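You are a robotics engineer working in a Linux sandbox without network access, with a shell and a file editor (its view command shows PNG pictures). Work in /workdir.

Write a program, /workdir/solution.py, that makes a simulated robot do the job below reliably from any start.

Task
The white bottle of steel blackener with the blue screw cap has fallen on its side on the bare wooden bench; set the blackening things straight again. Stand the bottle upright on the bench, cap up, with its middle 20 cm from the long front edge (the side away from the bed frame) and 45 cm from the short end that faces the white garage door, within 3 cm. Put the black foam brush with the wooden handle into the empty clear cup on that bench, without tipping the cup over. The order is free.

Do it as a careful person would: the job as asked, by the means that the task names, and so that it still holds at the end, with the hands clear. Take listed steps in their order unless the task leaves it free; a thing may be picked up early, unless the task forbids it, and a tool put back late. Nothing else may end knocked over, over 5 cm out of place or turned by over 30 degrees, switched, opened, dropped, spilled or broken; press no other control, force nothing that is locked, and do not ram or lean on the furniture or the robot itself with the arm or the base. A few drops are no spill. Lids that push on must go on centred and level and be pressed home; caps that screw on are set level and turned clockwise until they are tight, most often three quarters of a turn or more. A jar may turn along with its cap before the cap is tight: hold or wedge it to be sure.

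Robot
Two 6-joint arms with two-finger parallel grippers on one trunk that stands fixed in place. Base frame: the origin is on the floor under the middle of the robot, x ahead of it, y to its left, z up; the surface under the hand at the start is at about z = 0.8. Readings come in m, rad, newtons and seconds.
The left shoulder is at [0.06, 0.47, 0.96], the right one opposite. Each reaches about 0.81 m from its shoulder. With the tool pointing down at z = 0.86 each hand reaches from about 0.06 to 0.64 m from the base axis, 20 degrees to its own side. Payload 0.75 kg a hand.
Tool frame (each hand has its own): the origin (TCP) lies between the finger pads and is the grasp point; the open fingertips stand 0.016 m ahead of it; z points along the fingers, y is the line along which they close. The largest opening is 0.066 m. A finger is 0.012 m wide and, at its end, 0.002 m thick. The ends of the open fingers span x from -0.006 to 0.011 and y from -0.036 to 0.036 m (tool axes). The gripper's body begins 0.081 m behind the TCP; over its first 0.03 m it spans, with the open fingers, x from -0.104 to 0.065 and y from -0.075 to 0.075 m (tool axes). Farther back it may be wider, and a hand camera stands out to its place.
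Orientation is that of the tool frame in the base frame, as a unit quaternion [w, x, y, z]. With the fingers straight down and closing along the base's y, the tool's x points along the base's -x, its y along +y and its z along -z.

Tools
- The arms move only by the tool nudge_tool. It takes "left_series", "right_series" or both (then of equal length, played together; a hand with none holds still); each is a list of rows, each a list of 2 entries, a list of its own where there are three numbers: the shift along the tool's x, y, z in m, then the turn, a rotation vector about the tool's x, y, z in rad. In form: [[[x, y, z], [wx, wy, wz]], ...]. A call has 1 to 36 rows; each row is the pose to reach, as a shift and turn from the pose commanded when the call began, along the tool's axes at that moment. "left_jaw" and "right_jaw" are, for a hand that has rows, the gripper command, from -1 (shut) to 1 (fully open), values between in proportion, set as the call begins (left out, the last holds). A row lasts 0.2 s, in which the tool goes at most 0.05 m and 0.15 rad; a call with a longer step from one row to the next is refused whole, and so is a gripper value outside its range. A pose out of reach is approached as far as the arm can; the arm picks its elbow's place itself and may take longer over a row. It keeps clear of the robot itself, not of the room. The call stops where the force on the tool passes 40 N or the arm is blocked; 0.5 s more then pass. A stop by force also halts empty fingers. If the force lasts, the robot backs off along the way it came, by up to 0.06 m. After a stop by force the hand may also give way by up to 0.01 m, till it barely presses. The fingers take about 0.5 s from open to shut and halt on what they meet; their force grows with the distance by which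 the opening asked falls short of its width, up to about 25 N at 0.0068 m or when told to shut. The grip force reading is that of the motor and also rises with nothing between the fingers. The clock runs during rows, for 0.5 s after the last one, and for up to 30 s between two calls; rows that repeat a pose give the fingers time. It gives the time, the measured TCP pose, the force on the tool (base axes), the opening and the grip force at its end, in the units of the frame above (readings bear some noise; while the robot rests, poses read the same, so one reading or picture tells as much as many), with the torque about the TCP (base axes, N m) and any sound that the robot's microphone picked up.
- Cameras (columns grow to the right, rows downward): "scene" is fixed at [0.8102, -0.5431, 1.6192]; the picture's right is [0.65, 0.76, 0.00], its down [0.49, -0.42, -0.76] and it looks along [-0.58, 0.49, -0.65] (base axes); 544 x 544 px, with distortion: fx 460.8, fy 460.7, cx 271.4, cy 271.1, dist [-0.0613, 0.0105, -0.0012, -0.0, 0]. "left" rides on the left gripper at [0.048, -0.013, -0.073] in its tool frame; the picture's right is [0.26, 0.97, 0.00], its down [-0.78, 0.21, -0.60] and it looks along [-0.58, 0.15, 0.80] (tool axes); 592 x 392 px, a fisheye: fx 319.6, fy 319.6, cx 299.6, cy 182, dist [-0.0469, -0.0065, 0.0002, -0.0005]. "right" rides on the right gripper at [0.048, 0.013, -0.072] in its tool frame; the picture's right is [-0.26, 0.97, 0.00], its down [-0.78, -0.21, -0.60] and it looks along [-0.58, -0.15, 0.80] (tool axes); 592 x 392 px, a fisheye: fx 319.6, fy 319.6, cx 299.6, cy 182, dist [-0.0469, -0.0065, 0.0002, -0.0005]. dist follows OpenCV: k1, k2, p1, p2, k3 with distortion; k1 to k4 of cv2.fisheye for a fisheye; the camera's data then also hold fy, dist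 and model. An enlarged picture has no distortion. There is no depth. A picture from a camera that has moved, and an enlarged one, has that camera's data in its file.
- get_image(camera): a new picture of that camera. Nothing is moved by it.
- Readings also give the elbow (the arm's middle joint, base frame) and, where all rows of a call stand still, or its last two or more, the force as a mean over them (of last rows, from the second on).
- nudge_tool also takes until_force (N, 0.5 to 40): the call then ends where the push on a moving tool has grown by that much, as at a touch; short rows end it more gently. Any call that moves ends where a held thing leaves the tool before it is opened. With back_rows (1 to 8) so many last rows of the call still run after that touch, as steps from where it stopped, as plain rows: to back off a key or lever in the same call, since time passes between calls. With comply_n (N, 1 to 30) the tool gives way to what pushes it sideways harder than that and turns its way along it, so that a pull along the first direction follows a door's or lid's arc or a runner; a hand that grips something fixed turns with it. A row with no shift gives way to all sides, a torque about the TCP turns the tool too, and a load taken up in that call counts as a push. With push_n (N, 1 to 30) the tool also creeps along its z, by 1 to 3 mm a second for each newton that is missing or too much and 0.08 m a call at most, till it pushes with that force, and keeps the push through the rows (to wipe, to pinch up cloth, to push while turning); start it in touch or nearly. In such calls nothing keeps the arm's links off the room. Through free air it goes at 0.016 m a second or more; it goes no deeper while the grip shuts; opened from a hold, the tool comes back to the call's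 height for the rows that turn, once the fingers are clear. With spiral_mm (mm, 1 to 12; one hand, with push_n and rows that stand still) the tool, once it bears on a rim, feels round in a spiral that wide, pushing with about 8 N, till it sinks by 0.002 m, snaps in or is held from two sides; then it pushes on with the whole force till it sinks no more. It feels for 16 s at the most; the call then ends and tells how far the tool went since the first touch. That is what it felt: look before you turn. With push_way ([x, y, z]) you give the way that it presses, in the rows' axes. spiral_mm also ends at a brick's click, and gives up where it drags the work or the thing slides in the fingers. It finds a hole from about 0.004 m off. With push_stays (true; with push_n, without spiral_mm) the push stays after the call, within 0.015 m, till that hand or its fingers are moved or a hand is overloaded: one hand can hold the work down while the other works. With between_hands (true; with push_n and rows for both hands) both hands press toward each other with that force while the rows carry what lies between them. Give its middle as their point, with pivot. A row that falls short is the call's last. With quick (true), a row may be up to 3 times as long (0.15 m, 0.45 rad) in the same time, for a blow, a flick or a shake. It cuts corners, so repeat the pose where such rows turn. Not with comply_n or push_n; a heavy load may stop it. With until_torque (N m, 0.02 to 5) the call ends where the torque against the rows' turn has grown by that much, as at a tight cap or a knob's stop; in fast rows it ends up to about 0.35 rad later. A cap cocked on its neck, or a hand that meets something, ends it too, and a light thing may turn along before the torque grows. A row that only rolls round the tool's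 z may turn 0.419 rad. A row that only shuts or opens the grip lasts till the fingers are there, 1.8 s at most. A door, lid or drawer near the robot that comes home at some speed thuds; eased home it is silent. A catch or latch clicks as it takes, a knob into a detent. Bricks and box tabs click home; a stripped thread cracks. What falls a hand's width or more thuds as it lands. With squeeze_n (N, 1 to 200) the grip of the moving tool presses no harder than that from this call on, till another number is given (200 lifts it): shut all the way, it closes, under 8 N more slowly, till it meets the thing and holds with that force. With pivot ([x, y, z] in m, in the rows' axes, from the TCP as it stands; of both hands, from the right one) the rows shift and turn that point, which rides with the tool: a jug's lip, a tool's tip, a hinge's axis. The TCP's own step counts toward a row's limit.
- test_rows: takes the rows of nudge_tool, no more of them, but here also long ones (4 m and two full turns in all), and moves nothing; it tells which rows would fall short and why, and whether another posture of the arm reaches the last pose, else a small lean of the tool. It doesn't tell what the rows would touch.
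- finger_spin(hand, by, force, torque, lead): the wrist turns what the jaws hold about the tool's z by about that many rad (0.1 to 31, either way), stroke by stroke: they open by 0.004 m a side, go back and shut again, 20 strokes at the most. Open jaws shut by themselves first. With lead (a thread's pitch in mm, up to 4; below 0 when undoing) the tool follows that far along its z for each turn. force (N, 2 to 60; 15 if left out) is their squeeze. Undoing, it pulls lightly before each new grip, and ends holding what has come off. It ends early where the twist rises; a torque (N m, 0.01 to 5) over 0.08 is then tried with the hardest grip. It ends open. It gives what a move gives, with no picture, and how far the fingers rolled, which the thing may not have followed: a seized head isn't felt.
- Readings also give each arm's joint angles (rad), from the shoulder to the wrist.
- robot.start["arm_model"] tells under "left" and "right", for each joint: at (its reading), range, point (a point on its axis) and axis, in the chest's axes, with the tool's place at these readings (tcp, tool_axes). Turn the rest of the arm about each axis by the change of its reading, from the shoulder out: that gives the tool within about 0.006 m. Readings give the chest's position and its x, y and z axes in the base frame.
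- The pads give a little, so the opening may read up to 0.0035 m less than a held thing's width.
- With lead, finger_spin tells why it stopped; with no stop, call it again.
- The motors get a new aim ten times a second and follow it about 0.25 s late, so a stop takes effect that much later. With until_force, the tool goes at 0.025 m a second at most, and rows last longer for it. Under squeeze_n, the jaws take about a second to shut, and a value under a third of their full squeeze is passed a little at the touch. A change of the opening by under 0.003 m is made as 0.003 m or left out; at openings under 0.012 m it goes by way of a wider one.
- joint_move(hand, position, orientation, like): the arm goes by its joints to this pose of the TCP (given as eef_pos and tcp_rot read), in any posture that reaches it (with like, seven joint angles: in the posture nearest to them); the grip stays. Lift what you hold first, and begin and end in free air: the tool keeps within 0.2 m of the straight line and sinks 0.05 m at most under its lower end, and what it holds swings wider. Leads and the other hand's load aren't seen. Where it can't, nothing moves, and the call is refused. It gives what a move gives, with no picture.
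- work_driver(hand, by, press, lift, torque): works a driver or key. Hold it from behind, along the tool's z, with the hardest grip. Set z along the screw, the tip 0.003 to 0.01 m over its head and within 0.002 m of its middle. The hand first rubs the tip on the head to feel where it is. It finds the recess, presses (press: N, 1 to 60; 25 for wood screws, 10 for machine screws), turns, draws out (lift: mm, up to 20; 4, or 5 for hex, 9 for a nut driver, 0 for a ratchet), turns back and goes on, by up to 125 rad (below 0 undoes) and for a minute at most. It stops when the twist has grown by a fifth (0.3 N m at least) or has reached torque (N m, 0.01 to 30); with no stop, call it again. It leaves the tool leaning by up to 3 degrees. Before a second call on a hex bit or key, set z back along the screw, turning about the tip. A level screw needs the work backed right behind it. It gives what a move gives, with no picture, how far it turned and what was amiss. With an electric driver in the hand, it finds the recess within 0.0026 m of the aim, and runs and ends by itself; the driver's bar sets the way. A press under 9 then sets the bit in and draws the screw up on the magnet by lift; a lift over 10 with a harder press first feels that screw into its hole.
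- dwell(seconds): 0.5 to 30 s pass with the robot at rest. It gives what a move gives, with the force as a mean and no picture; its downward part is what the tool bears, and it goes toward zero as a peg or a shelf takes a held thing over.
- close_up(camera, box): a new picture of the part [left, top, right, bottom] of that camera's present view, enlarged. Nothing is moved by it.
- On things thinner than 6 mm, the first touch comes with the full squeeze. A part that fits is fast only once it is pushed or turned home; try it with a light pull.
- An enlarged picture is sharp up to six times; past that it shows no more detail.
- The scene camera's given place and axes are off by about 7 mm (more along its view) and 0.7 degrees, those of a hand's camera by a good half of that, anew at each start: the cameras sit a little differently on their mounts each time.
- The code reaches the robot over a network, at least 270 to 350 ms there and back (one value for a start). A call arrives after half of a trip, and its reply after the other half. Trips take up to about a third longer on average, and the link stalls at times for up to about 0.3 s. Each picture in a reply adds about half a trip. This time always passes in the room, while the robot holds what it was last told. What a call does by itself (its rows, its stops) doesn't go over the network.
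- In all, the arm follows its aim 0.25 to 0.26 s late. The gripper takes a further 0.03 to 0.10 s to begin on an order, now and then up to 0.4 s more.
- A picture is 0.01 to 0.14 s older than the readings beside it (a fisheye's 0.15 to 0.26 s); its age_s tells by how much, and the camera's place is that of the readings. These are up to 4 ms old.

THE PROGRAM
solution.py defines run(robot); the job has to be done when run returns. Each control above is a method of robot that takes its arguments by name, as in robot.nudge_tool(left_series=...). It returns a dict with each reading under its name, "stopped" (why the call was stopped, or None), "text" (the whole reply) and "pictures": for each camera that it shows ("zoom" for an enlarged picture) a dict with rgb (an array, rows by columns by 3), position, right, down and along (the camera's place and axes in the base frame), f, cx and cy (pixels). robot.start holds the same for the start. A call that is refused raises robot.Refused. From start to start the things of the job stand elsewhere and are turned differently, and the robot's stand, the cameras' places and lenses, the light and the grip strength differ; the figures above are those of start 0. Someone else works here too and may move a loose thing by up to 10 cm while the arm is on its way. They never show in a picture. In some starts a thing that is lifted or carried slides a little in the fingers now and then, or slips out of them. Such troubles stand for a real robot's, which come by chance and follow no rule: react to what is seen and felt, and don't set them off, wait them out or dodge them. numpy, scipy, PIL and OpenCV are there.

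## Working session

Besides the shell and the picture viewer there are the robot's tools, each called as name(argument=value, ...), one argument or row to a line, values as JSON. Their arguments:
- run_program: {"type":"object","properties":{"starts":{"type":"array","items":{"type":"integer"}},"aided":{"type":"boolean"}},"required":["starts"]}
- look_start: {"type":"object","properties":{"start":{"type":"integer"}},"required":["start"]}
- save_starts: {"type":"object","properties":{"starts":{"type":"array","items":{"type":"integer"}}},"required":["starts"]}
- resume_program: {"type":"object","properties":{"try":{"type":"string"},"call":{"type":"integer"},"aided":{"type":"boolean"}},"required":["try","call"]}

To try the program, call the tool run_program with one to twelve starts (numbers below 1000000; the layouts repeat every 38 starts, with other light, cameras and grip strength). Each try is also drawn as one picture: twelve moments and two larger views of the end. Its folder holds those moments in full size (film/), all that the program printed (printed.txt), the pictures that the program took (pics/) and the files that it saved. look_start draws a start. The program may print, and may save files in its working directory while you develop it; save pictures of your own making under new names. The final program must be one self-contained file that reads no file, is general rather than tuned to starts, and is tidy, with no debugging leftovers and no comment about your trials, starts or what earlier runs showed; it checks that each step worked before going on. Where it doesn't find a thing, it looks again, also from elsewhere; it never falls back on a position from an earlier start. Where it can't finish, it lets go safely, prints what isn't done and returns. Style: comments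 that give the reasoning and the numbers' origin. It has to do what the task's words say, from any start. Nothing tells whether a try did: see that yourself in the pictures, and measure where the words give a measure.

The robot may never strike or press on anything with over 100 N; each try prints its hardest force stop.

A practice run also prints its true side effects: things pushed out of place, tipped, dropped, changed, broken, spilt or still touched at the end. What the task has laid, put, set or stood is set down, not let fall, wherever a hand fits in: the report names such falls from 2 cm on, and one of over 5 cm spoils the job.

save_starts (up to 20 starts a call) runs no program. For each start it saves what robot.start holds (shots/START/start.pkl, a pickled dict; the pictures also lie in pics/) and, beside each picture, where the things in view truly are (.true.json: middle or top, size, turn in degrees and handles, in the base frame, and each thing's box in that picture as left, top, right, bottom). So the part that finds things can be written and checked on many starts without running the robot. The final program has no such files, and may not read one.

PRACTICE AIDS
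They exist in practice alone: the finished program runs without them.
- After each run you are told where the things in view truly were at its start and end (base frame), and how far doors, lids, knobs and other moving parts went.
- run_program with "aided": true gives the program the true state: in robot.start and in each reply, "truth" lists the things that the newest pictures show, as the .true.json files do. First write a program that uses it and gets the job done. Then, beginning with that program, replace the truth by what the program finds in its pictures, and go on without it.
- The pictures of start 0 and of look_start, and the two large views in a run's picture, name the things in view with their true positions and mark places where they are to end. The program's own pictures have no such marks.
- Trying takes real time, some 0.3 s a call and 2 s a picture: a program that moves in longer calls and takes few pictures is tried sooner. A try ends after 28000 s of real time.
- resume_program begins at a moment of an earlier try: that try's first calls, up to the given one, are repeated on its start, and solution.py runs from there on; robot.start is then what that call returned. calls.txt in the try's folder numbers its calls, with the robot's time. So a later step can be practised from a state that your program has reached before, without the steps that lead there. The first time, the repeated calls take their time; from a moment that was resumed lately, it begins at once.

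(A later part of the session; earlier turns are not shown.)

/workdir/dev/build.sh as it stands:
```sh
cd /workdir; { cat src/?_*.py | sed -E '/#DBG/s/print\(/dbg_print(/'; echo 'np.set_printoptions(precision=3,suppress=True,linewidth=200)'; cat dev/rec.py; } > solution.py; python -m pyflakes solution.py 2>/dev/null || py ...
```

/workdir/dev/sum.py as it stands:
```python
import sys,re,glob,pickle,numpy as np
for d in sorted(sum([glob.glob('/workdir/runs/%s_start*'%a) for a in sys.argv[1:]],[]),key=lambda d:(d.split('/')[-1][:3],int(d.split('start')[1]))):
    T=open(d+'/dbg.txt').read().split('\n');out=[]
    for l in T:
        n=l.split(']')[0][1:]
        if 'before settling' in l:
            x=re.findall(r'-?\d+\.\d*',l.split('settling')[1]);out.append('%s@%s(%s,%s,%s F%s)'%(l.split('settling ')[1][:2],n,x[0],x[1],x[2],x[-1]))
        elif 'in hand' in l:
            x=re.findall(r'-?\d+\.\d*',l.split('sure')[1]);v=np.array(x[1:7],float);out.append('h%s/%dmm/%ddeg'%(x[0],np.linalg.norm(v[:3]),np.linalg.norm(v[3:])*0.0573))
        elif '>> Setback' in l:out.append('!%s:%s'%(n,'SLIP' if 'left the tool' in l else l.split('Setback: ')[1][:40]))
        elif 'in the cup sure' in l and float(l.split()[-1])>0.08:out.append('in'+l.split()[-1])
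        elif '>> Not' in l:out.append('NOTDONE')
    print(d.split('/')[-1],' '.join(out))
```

View /workdir/dev/o.png

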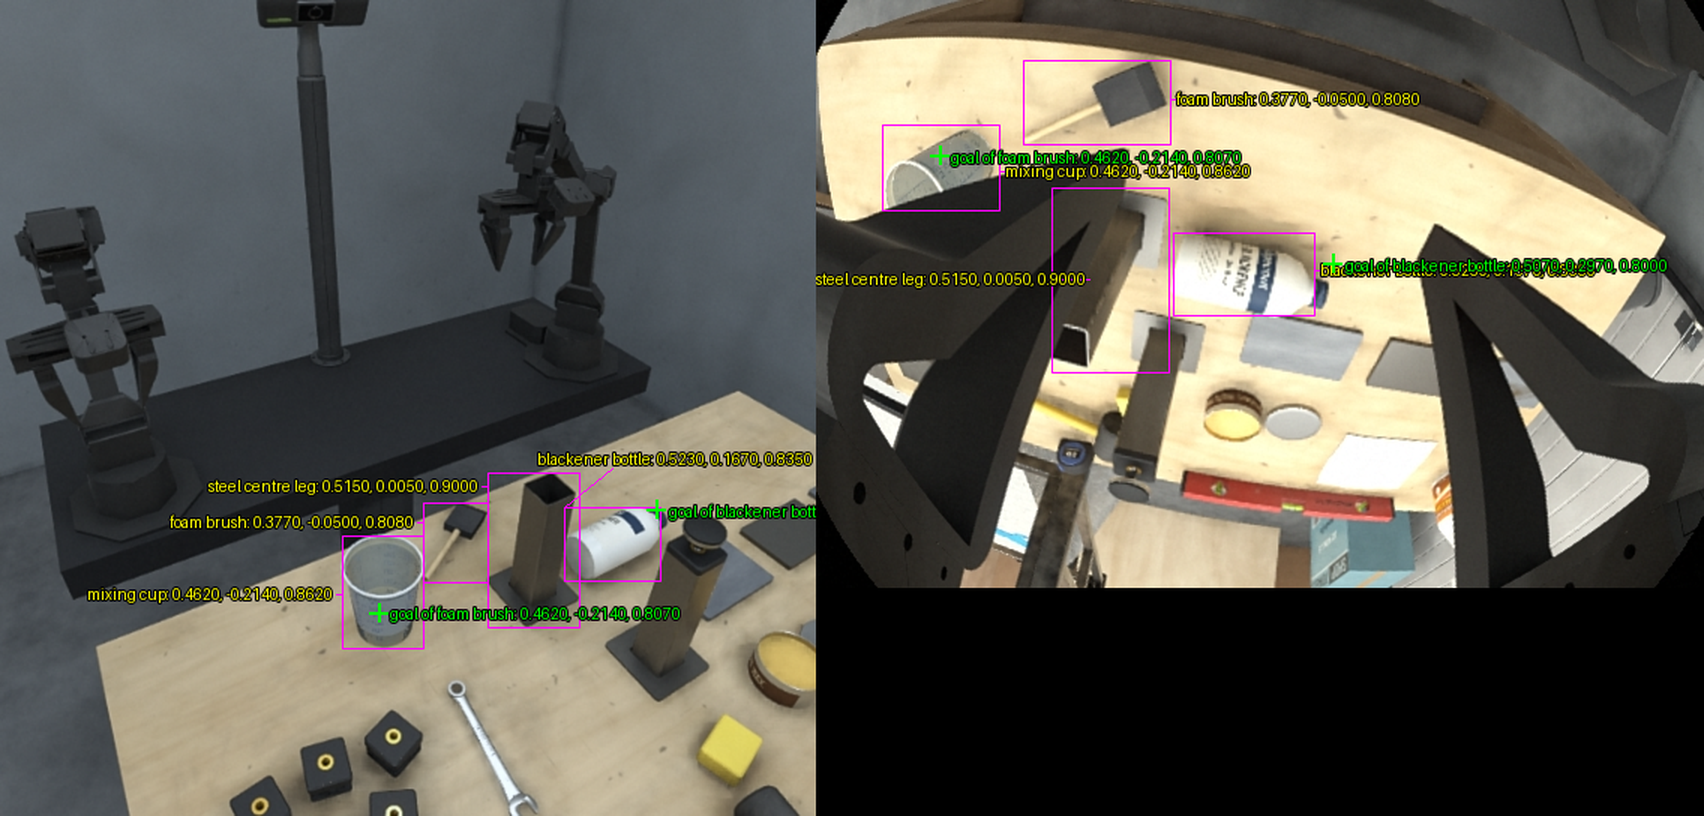

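run_program(
  starts=[1033,2060,3125,4191,5257,6324],
  aided=false,
)

```text
start 1033: the program ran to its end; ended at 549 s after 259 calls; force stops 0; side effects: none; picture: runs/022_start1033/film.png
truly, at the start (base frame, m): blackener bottle middle [0.523, 0.167, 0.835], turned 1.0 degrees; bare bench top top [0.705, 0.085, 0.8], turned -90.0 degrees; foam brush middle [0.412, -0.211, 0.808], turned -98.0 degrees; mixing cup middle [0.535, -0.135, 0.862], turned -90.0 degrees
truly, at the end (base frame, m): blackener bottle middle [0.507, 0.3, 0.884], turned -92.0 degrees; bare bench top top [0.705, 0.085, 0.8], turned -90.0 degrees; foam brush middle [0.479, -0.143, 0.808], turned -97.0 degrees; mixing cup middle [0.535, -0.135, 0.862], turned -90.0 degrees; bottle cap middle [0.507, 0.3, 0.963], turned -92.0 degrees
Setback: no grasp of the brush is in reach
Setback: no grasp of the brush is in reach
Setback: no grasp of the brush is in reach
Setback: no grasp of the brush is in reach
Setback: no grasp of the brush is in reach
Setback: no grasp of the brush is in reach
Setback: no grasp of the brush is in reach
Setback: no grasp of the brush is in reach
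Setback: no grasp of the brush is in reach
Not done: put the brush into the cup.

start 2060: the program ran to its end; ended at 276 s after 130 calls; force stops 0; side effects: none; picture: runs/022_start2060/film.png
truly, at the start (base frame, m): blackener bottle middle [0.473, 0.167, 0.835], turned 1.0 degrees; foam brush middle [0.325, -0.231, 0.808], turned -96.0 degrees; mixing cup middle [0.458, -0.201, 0.862], turned -168.0 degrees; bottle cap middle [0.473, 0.246, 0.835], turned 1.0 degrees; hammer-in insert middle [0.58, -0.45, 0.819], turned -83.0 degrees; hammer-in insert middle [0.57, -0.37, 0.819], turned -102.0 degrees
truly, at the end (base frame, m): blackener bottle middle [0.448, 0.298, 0.884], turned -93.0 degrees; foam brush middle [0.484, -0.211, 0.887], turned 168.0 degrees; mixing cup middle [0.458, -0.201, 0.862], turned -168.0 degrees; bottle cap middle [0.448, 0.298, 0.963], turned -93.0 degrees; hammer-in insert middle [0.58, -0.45, 0.819], turned -83.0 degrees; hammer-in insert middle [0.57, -0.37, 0.819], turned -102.0 degrees
Done: the bottle stands on its place and the brush is in the cup.

start 3125: the program ran to its end; ended at 575 s after 297 calls; force stops 0; side effects: none; picture: runs/022_start3125/film.png
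truly, at the start (base frame, m): blackener bottle middle [0.523, 0.067, 0.835], turned 1.0 degrees; bare bench top top [0.705, -0.015, 0.8], turned -90.0 degrees; foam brush middle [0.372, -0.129, 0.808], turned 75.0 degrees; mixing cup middle [0.519, -0.216, 0.862], turned -84.0 degrees; steel centre leg middle [0.515, -0.095, 0.9], turned -90.0 degrees
truly, at the end (base frame, m): blackener bottle middle [0.504, 0.202, 0.884], turned -122.0 degrees; bare bench top top [0.705, -0.015, 0.8], turned -90.0 degrees; foam brush middle [0.531, -0.188, 0.889], turned -113.0 degrees; mixing cup middle [0.519, -0.216, 0.862], turned -83.0 degrees; bottle cap middle [0.504, 0.202, 0.963], turned -122.0 degrees
Setback: the robot stopped: stopped in row 5 (right hand): the held thing left the tool; the commanded pose is now the measured one
Setback: the robot stopped: stopped in row 14 (right hand): the held thing left the tool; the commanded pose is now the measured one
Setback: the robot stopped: stopped in row 5 (right hand): the held thing left the tool; the commanded pose is now the measured one
Setback: the robot stopped: stopped in row 8 (right hand): the held thing left the tool; the commanded pose is now the measured one
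Setback: the robot stopped: stopped in row 5 (right hand): the held thing left the tool; the commanded pose is now the measured one
Done: the bottle stands on its place and the brush is in the cup.

start 4191: the program ran to its end; ended at 327 s after 161 calls; force stops 0; side effects: none; picture: runs/022_start4191/film.png
truly, at the start (base frame, m): blackener bottle middle [0.523, 0.117, 0.835], turned 1.0 degrees; foam brush middle [0.376, -0.089, 0.808], turned 110.0 degrees; mixing cup middle [0.498, -0.198, 0.862], turned 86.0 degrees
truly, at the end (base frame, m): blackener bottle middle [0.506, 0.249, 0.884], turned -107.0 degrees; foam brush middle [0.524, -0.206, 0.887], turned 167.0 degrees; mixing cup middle [0.498, -0.198, 0.862], turned 86.0 degrees; bottle cap middle [0.506, 0.249, 0.963], turned -107.0 degrees
Done: the bottle stands on its place and the brush is in the cup.

start 5257: the program ran to its end; ended at 301 s after 163 calls; force stops 0; side effects: none; picture: runs/022_start5257/film.png
truly, at the start (base frame, m): blackener bottle middle [0.523, 0.167, 0.835], turned 1.0 degrees; bare bench top top [0.705, 0.085, 0.8], turned -90.0 degrees; foam brush middle [0.358, -0.013, 0.808], turned -119.0 degrees; mixing cup middle [0.506, -0.219, 0.862], turned -82.0 degrees
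truly, at the end (base frame, m): blackener bottle middle [0.502, 0.298, 0.884], turned -93.0 degrees; bare bench top top [0.705, 0.085, 0.8], turned -90.0 degrees; foam brush middle [0.502, -0.192, 0.887], turned -70.0 degrees; mixing cup middle [0.506, -0.219, 0.862], turned -82.0 degrees; bottle cap middle [0.502, 0.298, 0.963], turned -93.0 degrees
Done: the bottle stands on its place and the brush is in the cup.

start 6324: the program ran to its end; ended at 337 s after 158 calls; force stops 0; side effects: none; picture: runs/022_start6324/film.png
truly, at the start (base frame, m): blackener bottle middle [0.523, 0.167, 0.835], turned 1.0 degrees; bare bench top top [0.705, 0.085, 0.8], turned -90.0 degrees; foam brush middle [0.369, 0.02, 0.808], turned -128.0 degrees; mixing cup middle [0.506, -0.253, 0.862], turned -175.0 degrees
truly, at the end (base frame, m): blackener bottle middle [0.504, 0.303, 0.884], turned -93.0 degrees; bare bench top top [0.705, 0.085, 0.8], turned -90.0 degrees; foam brush middle [0.532, -0.264, 0.888], turned 154.0 degrees; mixing cup middle [0.506, -0.253, 0.862], turned -175.0 degrees; bottle cap middle [0.504, 0.303, 0.963], turned -93.0 degrees
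Done: the bottle stands on its place and the brush is in the cup.
```

View /workdir/runs/022_start1033/film.png

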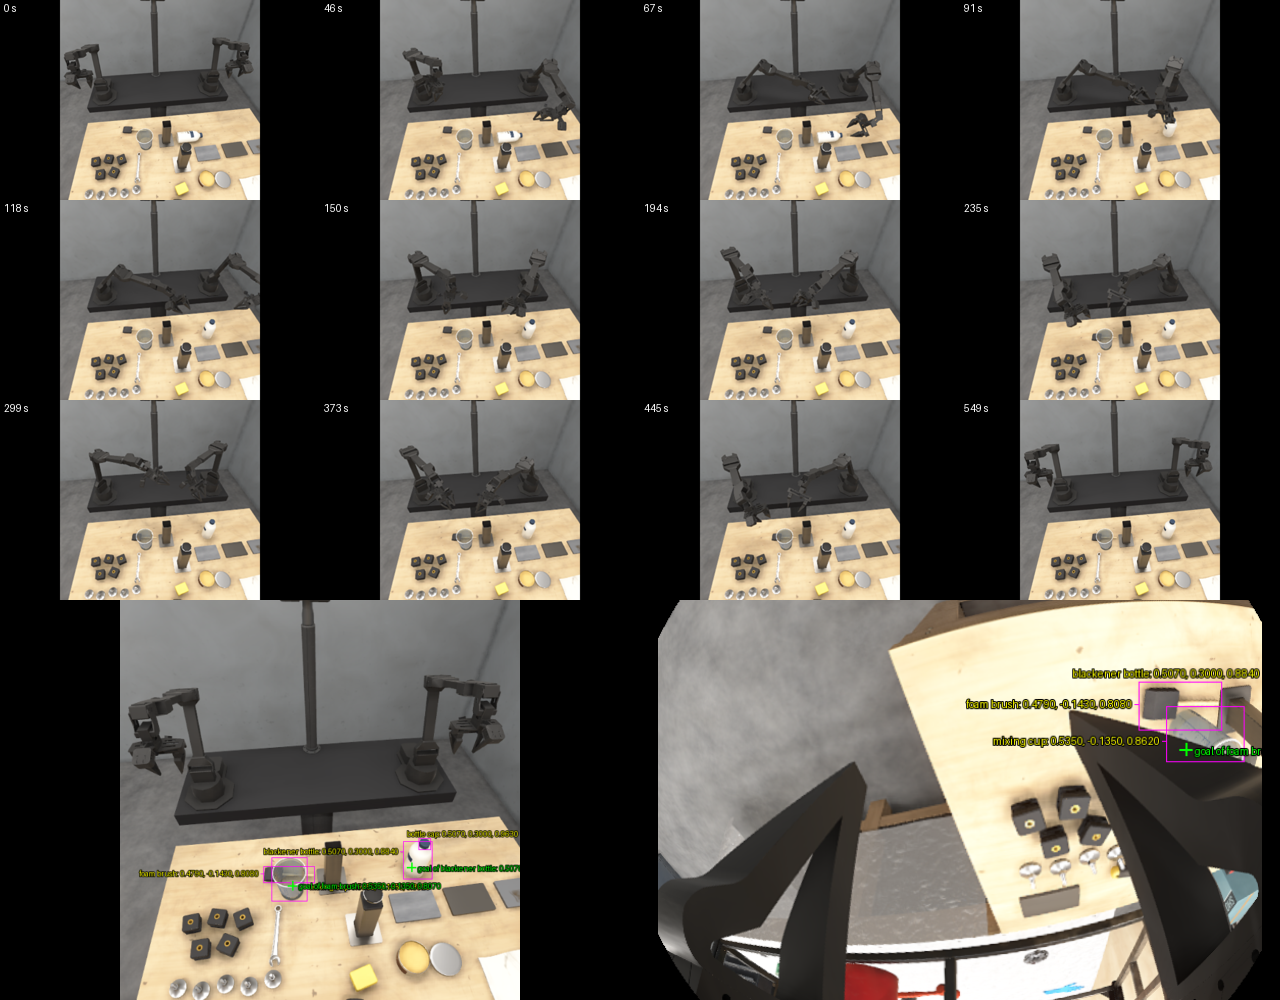

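```bash
cd /workdir && sh dev/build.sh && cat dev/t_cover.py && cat dev/slips.py
```

```text
exec(open('/workdir/dev/t_plan.py').read().split("if __name__")[0])
import io,contextlib
rng=np.random.default_rng(int(sys.argv[2]));name=sys.argv[1];bad=[];N=0;C=[]
for n in range(38):
    P=fake(n);b0=P.things[name]
    if name=='brush':P.things['bottle']=standing(P.goal)
    k=0
    for _ in range(100):
        L,r=(0.175,0.012) if name=='brush' else(0.163,0.033)
        a=np.arctan2(b0.R[1,2],b0.R[0,2])+rng.normal()*(0.5 if name=='brush' else 0.3);mid=b0((0,0,L/2))+rng.uniform(0.04,0.11)*heading(rng.uniform(0,6.28))
        b=rod(mid-L/2*heading(a),a);pts=b([(0,y,z) for z,y in([(z,0) for z in(0,.03,.06,.09)]+[(z,y) for z in(.12,.165) for y in(-.015,.015)] if name=='brush' else[(z,0) for z in(.04,.08,.13)])]);pts[:,2]=0.815
        if P.free_space(pts,[name]).min()<r or P.edges.inverse()(mid)[0]<0.03:continue
        P.things[name]=b;N+=1;k+=1;f=io.StringIO()
        try:
            with contextlib.redirect_stdout(f):(plan_brush if name=='brush' else plan_bottle)(P,None)
            C.append(float(f.getvalue().split()[2]))
        except Setback:bad.append((n,b.p[:2],round(np.degrees(a)),(P.things['cup'].p[:2] if name=='brush' else P.goal[:2])));print(bad[-1],flush=True)
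        if k==8:break
print(name,N,'bad',len(bad),'cost pct',np.percentile(C,[50,75,90,97,100]))
exec(open('/workdir/dev/rp.py').read())
import glob
for d in sorted(sum([glob.glob('/workdir/runs/%s_start*'%a) for a in sys.argv[1:]],[])):
    if not any(os.path.exists(d+'/log'+e) for e in('.pkl','.stream')):continue
    L=[(n,k,{a:b for a,b in r.items() if a!='pictures'}) for n,k,r in stream(d,'log')]
    for i,(n,k,r) in enumerate(L):
        if r.get('stopped'):
            side='left' if 'left hand' in r['stopped'] else 'right'
            g=max(j for j in range(i) if L[j][1].get(side+'_jaw')==-1)
            nm='blackener bottle' if L[g][2][side+'_finger_gap']>0.02 else 'foam brush'
            def tr(js):
                for j in js:
                    for t in L[j][2].get('truth') or []:
                        if t['name']==nm:return t['centre'],t['yaw'],t['tilt']
            print(d.split('/')[-1],i,nm[:4],r['stopped'][11:17],'dt %.1f'%(r['t']-L[g][2]['t']),'grip at',L[g][2][side+'_eef_pos'],'stop at',r[side+'_eef_pos'],'gap',r[side+'_finger_gap'],'\n      from',tr(range(g,0,-1)),'lands',tr(range(i+1,len(L))),[l for l in r['text'].split('\n') if 'sound' in l.lower() or 'thud' in l])
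```

run_program(
  starts=[1033,3125],
  aided=true,
)

```text
start 1033: the program ran to its end; ended at 418 s after 213 calls; force stops 0; side effects: none; picture: runs/023_start1033/film.png
truly, at the start (base frame, m): blackener bottle middle [0.523, 0.167, 0.835], turned 1.0 degrees; bare bench top top [0.705, 0.085, 0.8], turned -90.0 degrees; foam brush middle [0.412, -0.211, 0.808], turned -98.0 degrees; mixing cup middle [0.535, -0.135, 0.862], turned -90.0 degrees
truly, at the end (base frame, m): blackener bottle middle [0.506, 0.302, 0.884], turned -100.0 degrees; bare bench top top [0.705, 0.085, 0.8], turned -90.0 degrees; foam brush middle [0.539, -0.106, 0.889], turned -100.0 degrees; mixing cup middle [0.535, -0.135, 0.862], turned -90.0 degrees; bottle cap middle [0.506, 0.302, 0.963], turned -100.0 degrees
Setback: the robot stopped: stopped in row 15 (left hand): the held thing left the tool; the commanded pose is now the measured one
Done: the bottle stands on its place and the brush is in the cup.

start 3125: the program ran to its end; ended at 299 s after 150 calls; force stops 0; side effects: none; picture: runs/023_start3125/film.png
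truly, at the start (base frame, m): blackener bottle middle [0.523, 0.067, 0.835], turned 1.0 degrees; bare bench top top [0.705, -0.015, 0.8], turned -90.0 degrees; foam brush middle [0.372, -0.129, 0.808], turned 75.0 degrees; mixing cup middle [0.519, -0.216, 0.862], turned -84.0 degrees; steel centre leg middle [0.515, -0.095, 0.9], turned -90.0 degrees
truly, at the end (base frame, m): blackener bottle middle [0.504, 0.203, 0.884], turned -125.0 degrees; bare bench top top [0.705, -0.015, 0.8], turned -90.0 degrees; foam brush middle [0.533, -0.191, 0.888], turned -114.0 degrees; mixing cup middle [0.519, -0.216, 0.862], turned -84.0 degrees; bottle cap middle [0.504, 0.203, 0.963], turned -125.0 degrees
Setback: the robot stopped: stopped in row 9 (right hand): the held thing left the tool; the commanded pose is now the measured one
Done: the bottle stands on its place and the brush is in the cup.
```

```bash
cd /workdir && cp dev/final_v1.py solution.py; cat dev/t_plan.py; python dev/sum.py 023; python dev/slips.py 023 019 018 017 016 015 014 2>&1 | cut -c1-200; grep -n "nudge_tool" runs/022_start3125/calls.txt | grep -i "stop\|left the" | head; sed -n 1,5p runs/022_start3125/calls.txt
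```

```text
exec(open('/workdir/dev/ld.py').read())
import glob
def fake(n):
    s=pickle.load(open(f'/workdir/shots/{n}/start.pkl','rb'));r=R();r.start=s
    T=json.load(open(glob.glob(f'/workdir/shots/{n}/pics/*scene.true.json')[0]));T=T if isinstance(T,list) else T.get('things',T)
    d={t['name']:t for t in T};B=np.array(d['blackener bottle']['centre'])
    P=Workplace(r);h=pickle.load(open('/workdir/dev/hull.pkl','rb'))
    sh=np.round((B[:2]-h['B'])/0.01).astype(int);P.field=distance_field(np.roll(h['H'],sh,(0,1)))
    P.goal=np.r_[B[:2]+(-0.016,0.13),0.8];P.edges=Pose(P.goal+(-0.2,0.45,0))
    P.things['bottle']=rod(B+(0,0.079,0),-np.pi/2)
    b=d['foam brush'];a=np.radians(b['yaw']);P.things['brush']=rod(np.array(b['centre'])-0.0875*heading(a),a)
    P.things['cup']=Pose(np.r_[d['mixing cup']['centre'][:2],0.8])
    return P
if __name__=='__main__':
  for n in range(38):
    P=fake(n);t=time.time();print(n,end='')
    import io,contextlib;f=io.StringIO()
    with contextlib.redirect_stdout(f):
      for pl in(plan_bottle,plan_brush):
        try:pl(P,None)
        except Setback as e:print(e)
        P.things['bottle']=standing(P.goal)
    print(f.getvalue().replace('\n',' '),'t%.1f'%(time.time()-t))
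023_start1033 bo@43(-1.2,1.2,-1.5 F5.5) !45:SLIP bo@75(-0.1,-0.3,-0.1 F5.1) h0.53/4mm/2deg br@119(-1.2,-0.1,2.7 F10.4) br@154(-0.4,0.2,2.1 F8.3) h0.75/3mm/5deg h0.70/5mm/1deg in0.88 in0.89
023_start3125 bo@45(-0.7,0.4,-0.4 F5.0) h0.46/13mm/2deg br@84(-0.7,-1.3,1.4 F11.3) !87:SLIP br@117(0.,-0.8,2.2 F11.6) h0.85/6mm/1deg in0.92 in0.84
014_start10 48 blac row 17 dt 4.9 grip at [0.5333, 0.1986, 0.8425] stop at [0.5073, 0.222, 0.9456] gap 0.0 
      from ([0.525, 0.115, 0.835], 1.0, 90) lands ([0.506, 0.185, 0.835], -12.0, 90) ['heard: thud']
014_start13 121 foam row 6  dt 2.8 grip at [0.3699, -0.0273, 0.8161] stop at [0.368, -0.0255, 0.8628] gap 0.0 
      from ([0.374, -0.086, 0.808], -89.0, 0) lands ([0.372, -0.076, 0.808], -89.0, 0) []
014_start13 153 foam row 6  dt 2.5 grip at [0.3657, -0.0173, 0.8161] stop at [0.3632, -0.0184, 0.8621] gap 0.0 
      from ([0.37, -0.076, 0.808], -89.0, 0) lands ([0.366, -0.076, 0.808], -86.0, 0) []
014_start3 46 blac row 26 dt 6.4 grip at [0.52, 0.2394, 0.8382] stop at [0.5123, 0.293, 0.9868] gap 0.0 
      from ([0.523, 0.166, 0.835], 1.0, 90) lands ([0.505, 0.268, 0.884], -90.0, 0) []
014_start3 139 foam row 5  dt 2.4 grip at [0.4138, 0.018, 0.8123] stop at [0.4109, 0.0226, 0.8641] gap 0.0 
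      from ([0.406, 0.022, 0.808], 124.0, 0) lands ([0.404, 0.024, 0.808], 124.0, 0) []
014_start3 170 foam row 5  dt 2.5 grip at [0.4127, 0.0196, 0.8132] stop at [0.4109, 0.0244, 0.8654] gap 0.0 
      from ([0.405, 0.024, 0.808], 125.0, 0) lands ([0.41, 0.02, 0.808], 124.0, 0) []
014_start8 98 foam row 4  dt 5.1 grip at [0.3341, -0.1592, 0.8183] stop at [0.3707, -0.2359, 0.9365] gap 0.0 
      from ([0.327, -0.232, 0.808], -95.0, 0) lands ([0.336, -0.23, 0.808], -98.0, 0) []
015_start13 45 blac row 20 dt 5.4 grip at [0.5343, 0.2543, 0.8451] stop at [0.5051, 0.2803, 0.9666] gap 0.0 
      from ([0.524, 0.166, 0.835], 0.0, 90) lands ([0.511, 0.284, 0.835], -9.0, 90) []
015_start16 91 foam row 6  dt 2.5 grip at [0.3768, 0.0286, 0.8161] stop at [0.3745, 0.0275, 0.8647] gap 0.0 
      from ([0.37, 0.019, 0.808], -129.0, 0) lands ([0.373, 0.026, 0.808], -129.0, 0) []
015_start16 157 foam row 6  dt 4.9 grip at [0.3751, 0.0291, 0.8229] stop at [0.4224, -0.0962, 0.9241] gap 0.0 
      from ([0.374, 0.082, 0.808], 90.0, 0) lands ([0.409, -0.016, 0.808], 96.0, 0) []
015_start18 124 foam row 5  dt 4.3 grip at [0.5324, -0.3917, 0.821] stop at [0.5605, -0.4132, 0.9043] gap 0.0 
      from ([0.482, -0.361, 0.808], 149.0, 0) lands ([0.499, -0.384, 0.808], 155.0, 0) []
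015_start18 157 foam row 13 dt 6.2 grip at [0.5498, -0.4103, 0.8207] stop at [0.6542, -0.5911, 1.0022] gap 0.0 
      from ([0.498, -0.385, 0.808], 154.0, 0) lands ([0.637, -0.872, 0.008], 73.0, 0) ['heard: thud, thud']
015_start9 46 blac row 8  dt 2.8 grip at [0.5323, 0.151, 0.8462] stop at [0.522, 0.1551, 0.8931] gap 0.0 
      from ([0.524, 0.066, 0.835], 0.0, 90) lands ([0.514, 0.072, 0.835], -3.0, 90) []
017_start28 47 blac row 14 dt 4.2 grip at [0.525, 0.2408, 0.8427] stop at [0.5132, 0.2687, 0.9328] gap 0.0 
      from ([0.525, 0.166, 0.835], 0.0, 90) lands ([0.509, 0.205, 0.835], -8.0, 90) ['heard: thud']
018_start15 45 blac row 12 dt 3.7 grip at [0.5723, 0.2414, 0.8335] stop at [0.5682, 0.2625, 0.9131] gap 0.0 
      from ([0.575, 0.166, 0.835], 0.0, 90) lands ([0.561, 0.194, 0.835], -8.0, 90) []
019_start0 46 blac row 7  dt 2.8 grip at [0.4664, 0.2468, 0.8302] stop at [0.4662, 0.2537, 0.8842] gap 0.0 
      from ([0.472, 0.166, 0.835], 1.0, 90) lands ([0.468, 0.169, 0.835], 0.0, 90) []
019_start0 77 blac row 18 dt 4.8 grip at [0.466, 0.249, 0.8327] stop at [0.4611, 0.2742, 0.9658] gap 0.0 
      from ([0.468, 0.169, 0.835], 0.0, 90) lands ([0.47, 0.272, 0.835], -4.0, 90) ['heard: thud']
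023_start1033 45 blac row 15 dt 4.1 grip at [0.5366, 0.2539, 0.8471] stop at [0.5118, 0.2699, 0.9438] gap 0.0 
      from ([0.523, 0.166, 0.835], 0.0, 90) lands ([0.51, 0.223, 0.835], -7.0, 90) ['heard: thud']
023_start3125 87 foam row 9  dt 5.7 grip at [0.355, -0.177, 0.8175] stop at [0.4148, -0.269, 0.9251] gap 0.0 
      from ([0.372, -0.128, 0.808], 75.0, 0) lands ([0.407, -0.234, 0.808], 97.0, 0) []
1 2.9 s nudge_tool
2 3.2 s close_up
3 3.6 s close_up
4 4.1 s close_up
5 4.6 s get_image
```

View /workdir/runs/022_start3125/film.png

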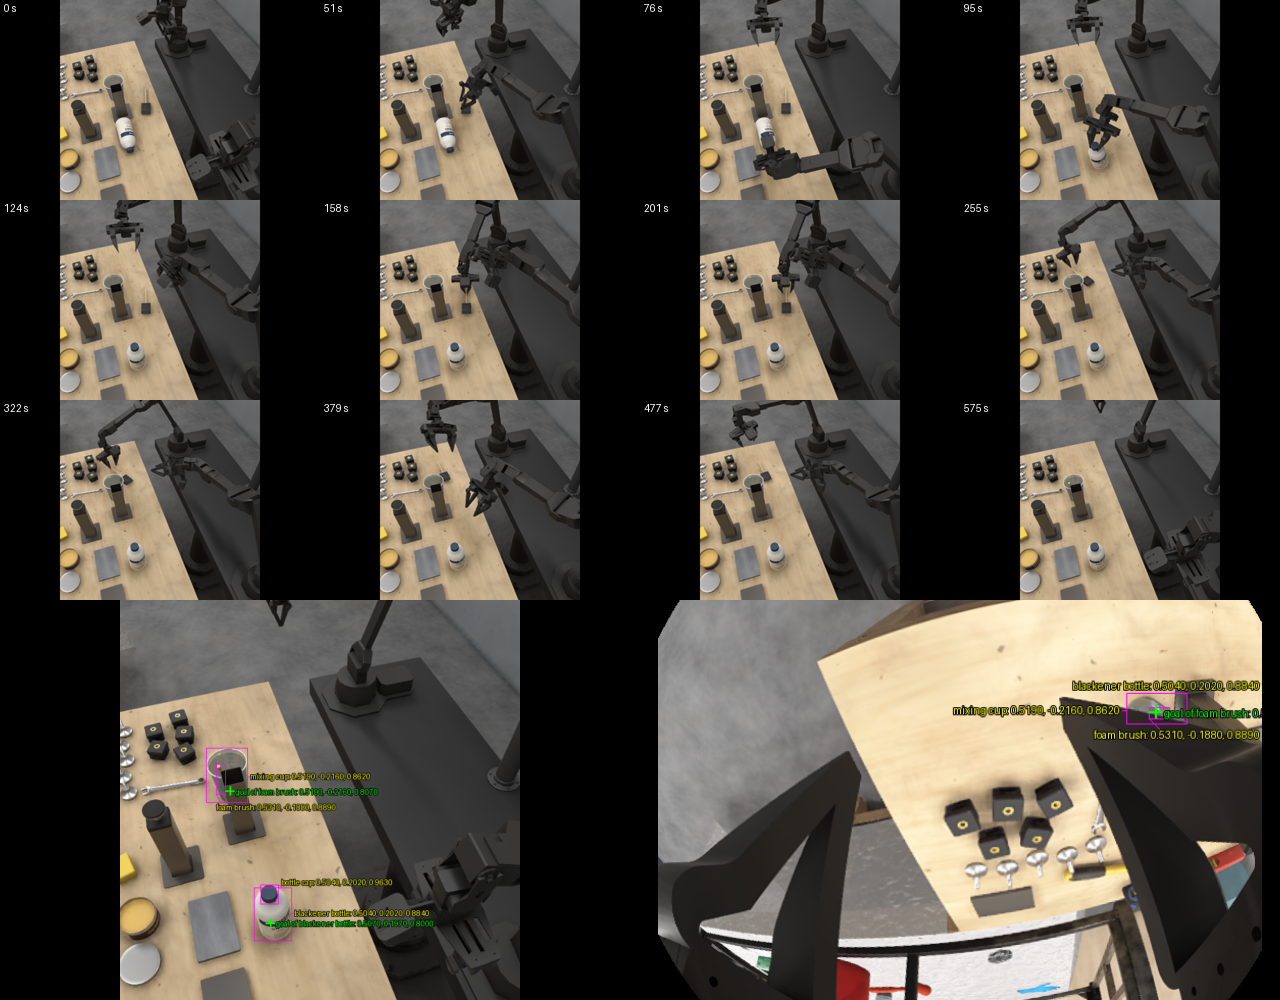

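```bash
cd /workdir && md5sum solution.py dev/final_v1.py && wc -l solution.py src/*.py && ls dev runs
```

```text
76d6d7e23aa84295494a411986bae6ce  solution.py
76d6d7e23aa84295494a411986bae6ce  dev/final_v1.py
  1781 solution.py
   231 src/a_geom.py
   228 src/b_grain.py
   233 src/c_arm.py
   378 src/d_things.py
   314 src/e_place.py
   418 src/f_job.py
  3583 total
dev:
base.py
build.sh
chk.py
e1.py
e2.py
e3.py
e4.py
final.sh
final_v1.py
hull.pkl
kin.py
ld.py
lib.py
log.sh
m_scene0.png
m_scene12.png
m_scene24.png
m_scene36.png
mont.py
mot.py
o.png
pics.py
pnpbox.py
rec.py
rp.py
slips.py
sum.py
t.py
t2.py
t_cal.py
t_carry.py
t_col.py
t_cover.py
t_dims.py
t_find.py
t_find2.py
t_find3.py
t_fit.py
t_fit2.py
t_hid.py
t_hull.py
t_hull2.py
t_in.py
t_incup.py
t_mkhull.py
t_plan.py
t_plan2.py
t_reg.py
t_reg2.py
t_rim.py
t_rival.py
t_rival2.py
t_s10.py
t_seq.py
t_shape.py
t_tip.py
t_tip2.py
t_why.py
tab.py
tex0.py

runs:
002_start1
004_start0
005_start6
006_start6
007_start0
007_start14
007_start20
007_start6
008_start23
009_start23
010_start0
010_start1
010_start10
010_start11
010_start2
010_start3
010_start4
010_start5
010_start6
010_start7
010_start8
010_start9
011_start0
012_start0
012_start1
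012_start2
013_start2
013_start3
013_start4
013_start5
013_start6
013_start7
014_start10
014_start11
014_start12
014_start13
014_start3
014_start7
014_start8
014_start9
015_start13
015_start16
015_start17
015_start18
015_start7
015_start9
016_start18
016_start19
016_start20
016_start21
016_start22
016_start24
017_start23
017_start25
017_start26
017_start27
017_start28
017_start29
018_start14
018_start15
018_start27
018_start30
018_start31
018_start32
019_start0
019_start33
019_start34
019_start35
019_start36
019_start37
020_start39
020_start40
020_start41
020_start42
020_start43
020_start44
021_start41
022_start1033
022_start2060
022_start3125
022_start4191
022_start5257
022_start6324
023_start1033
023_start3125
```

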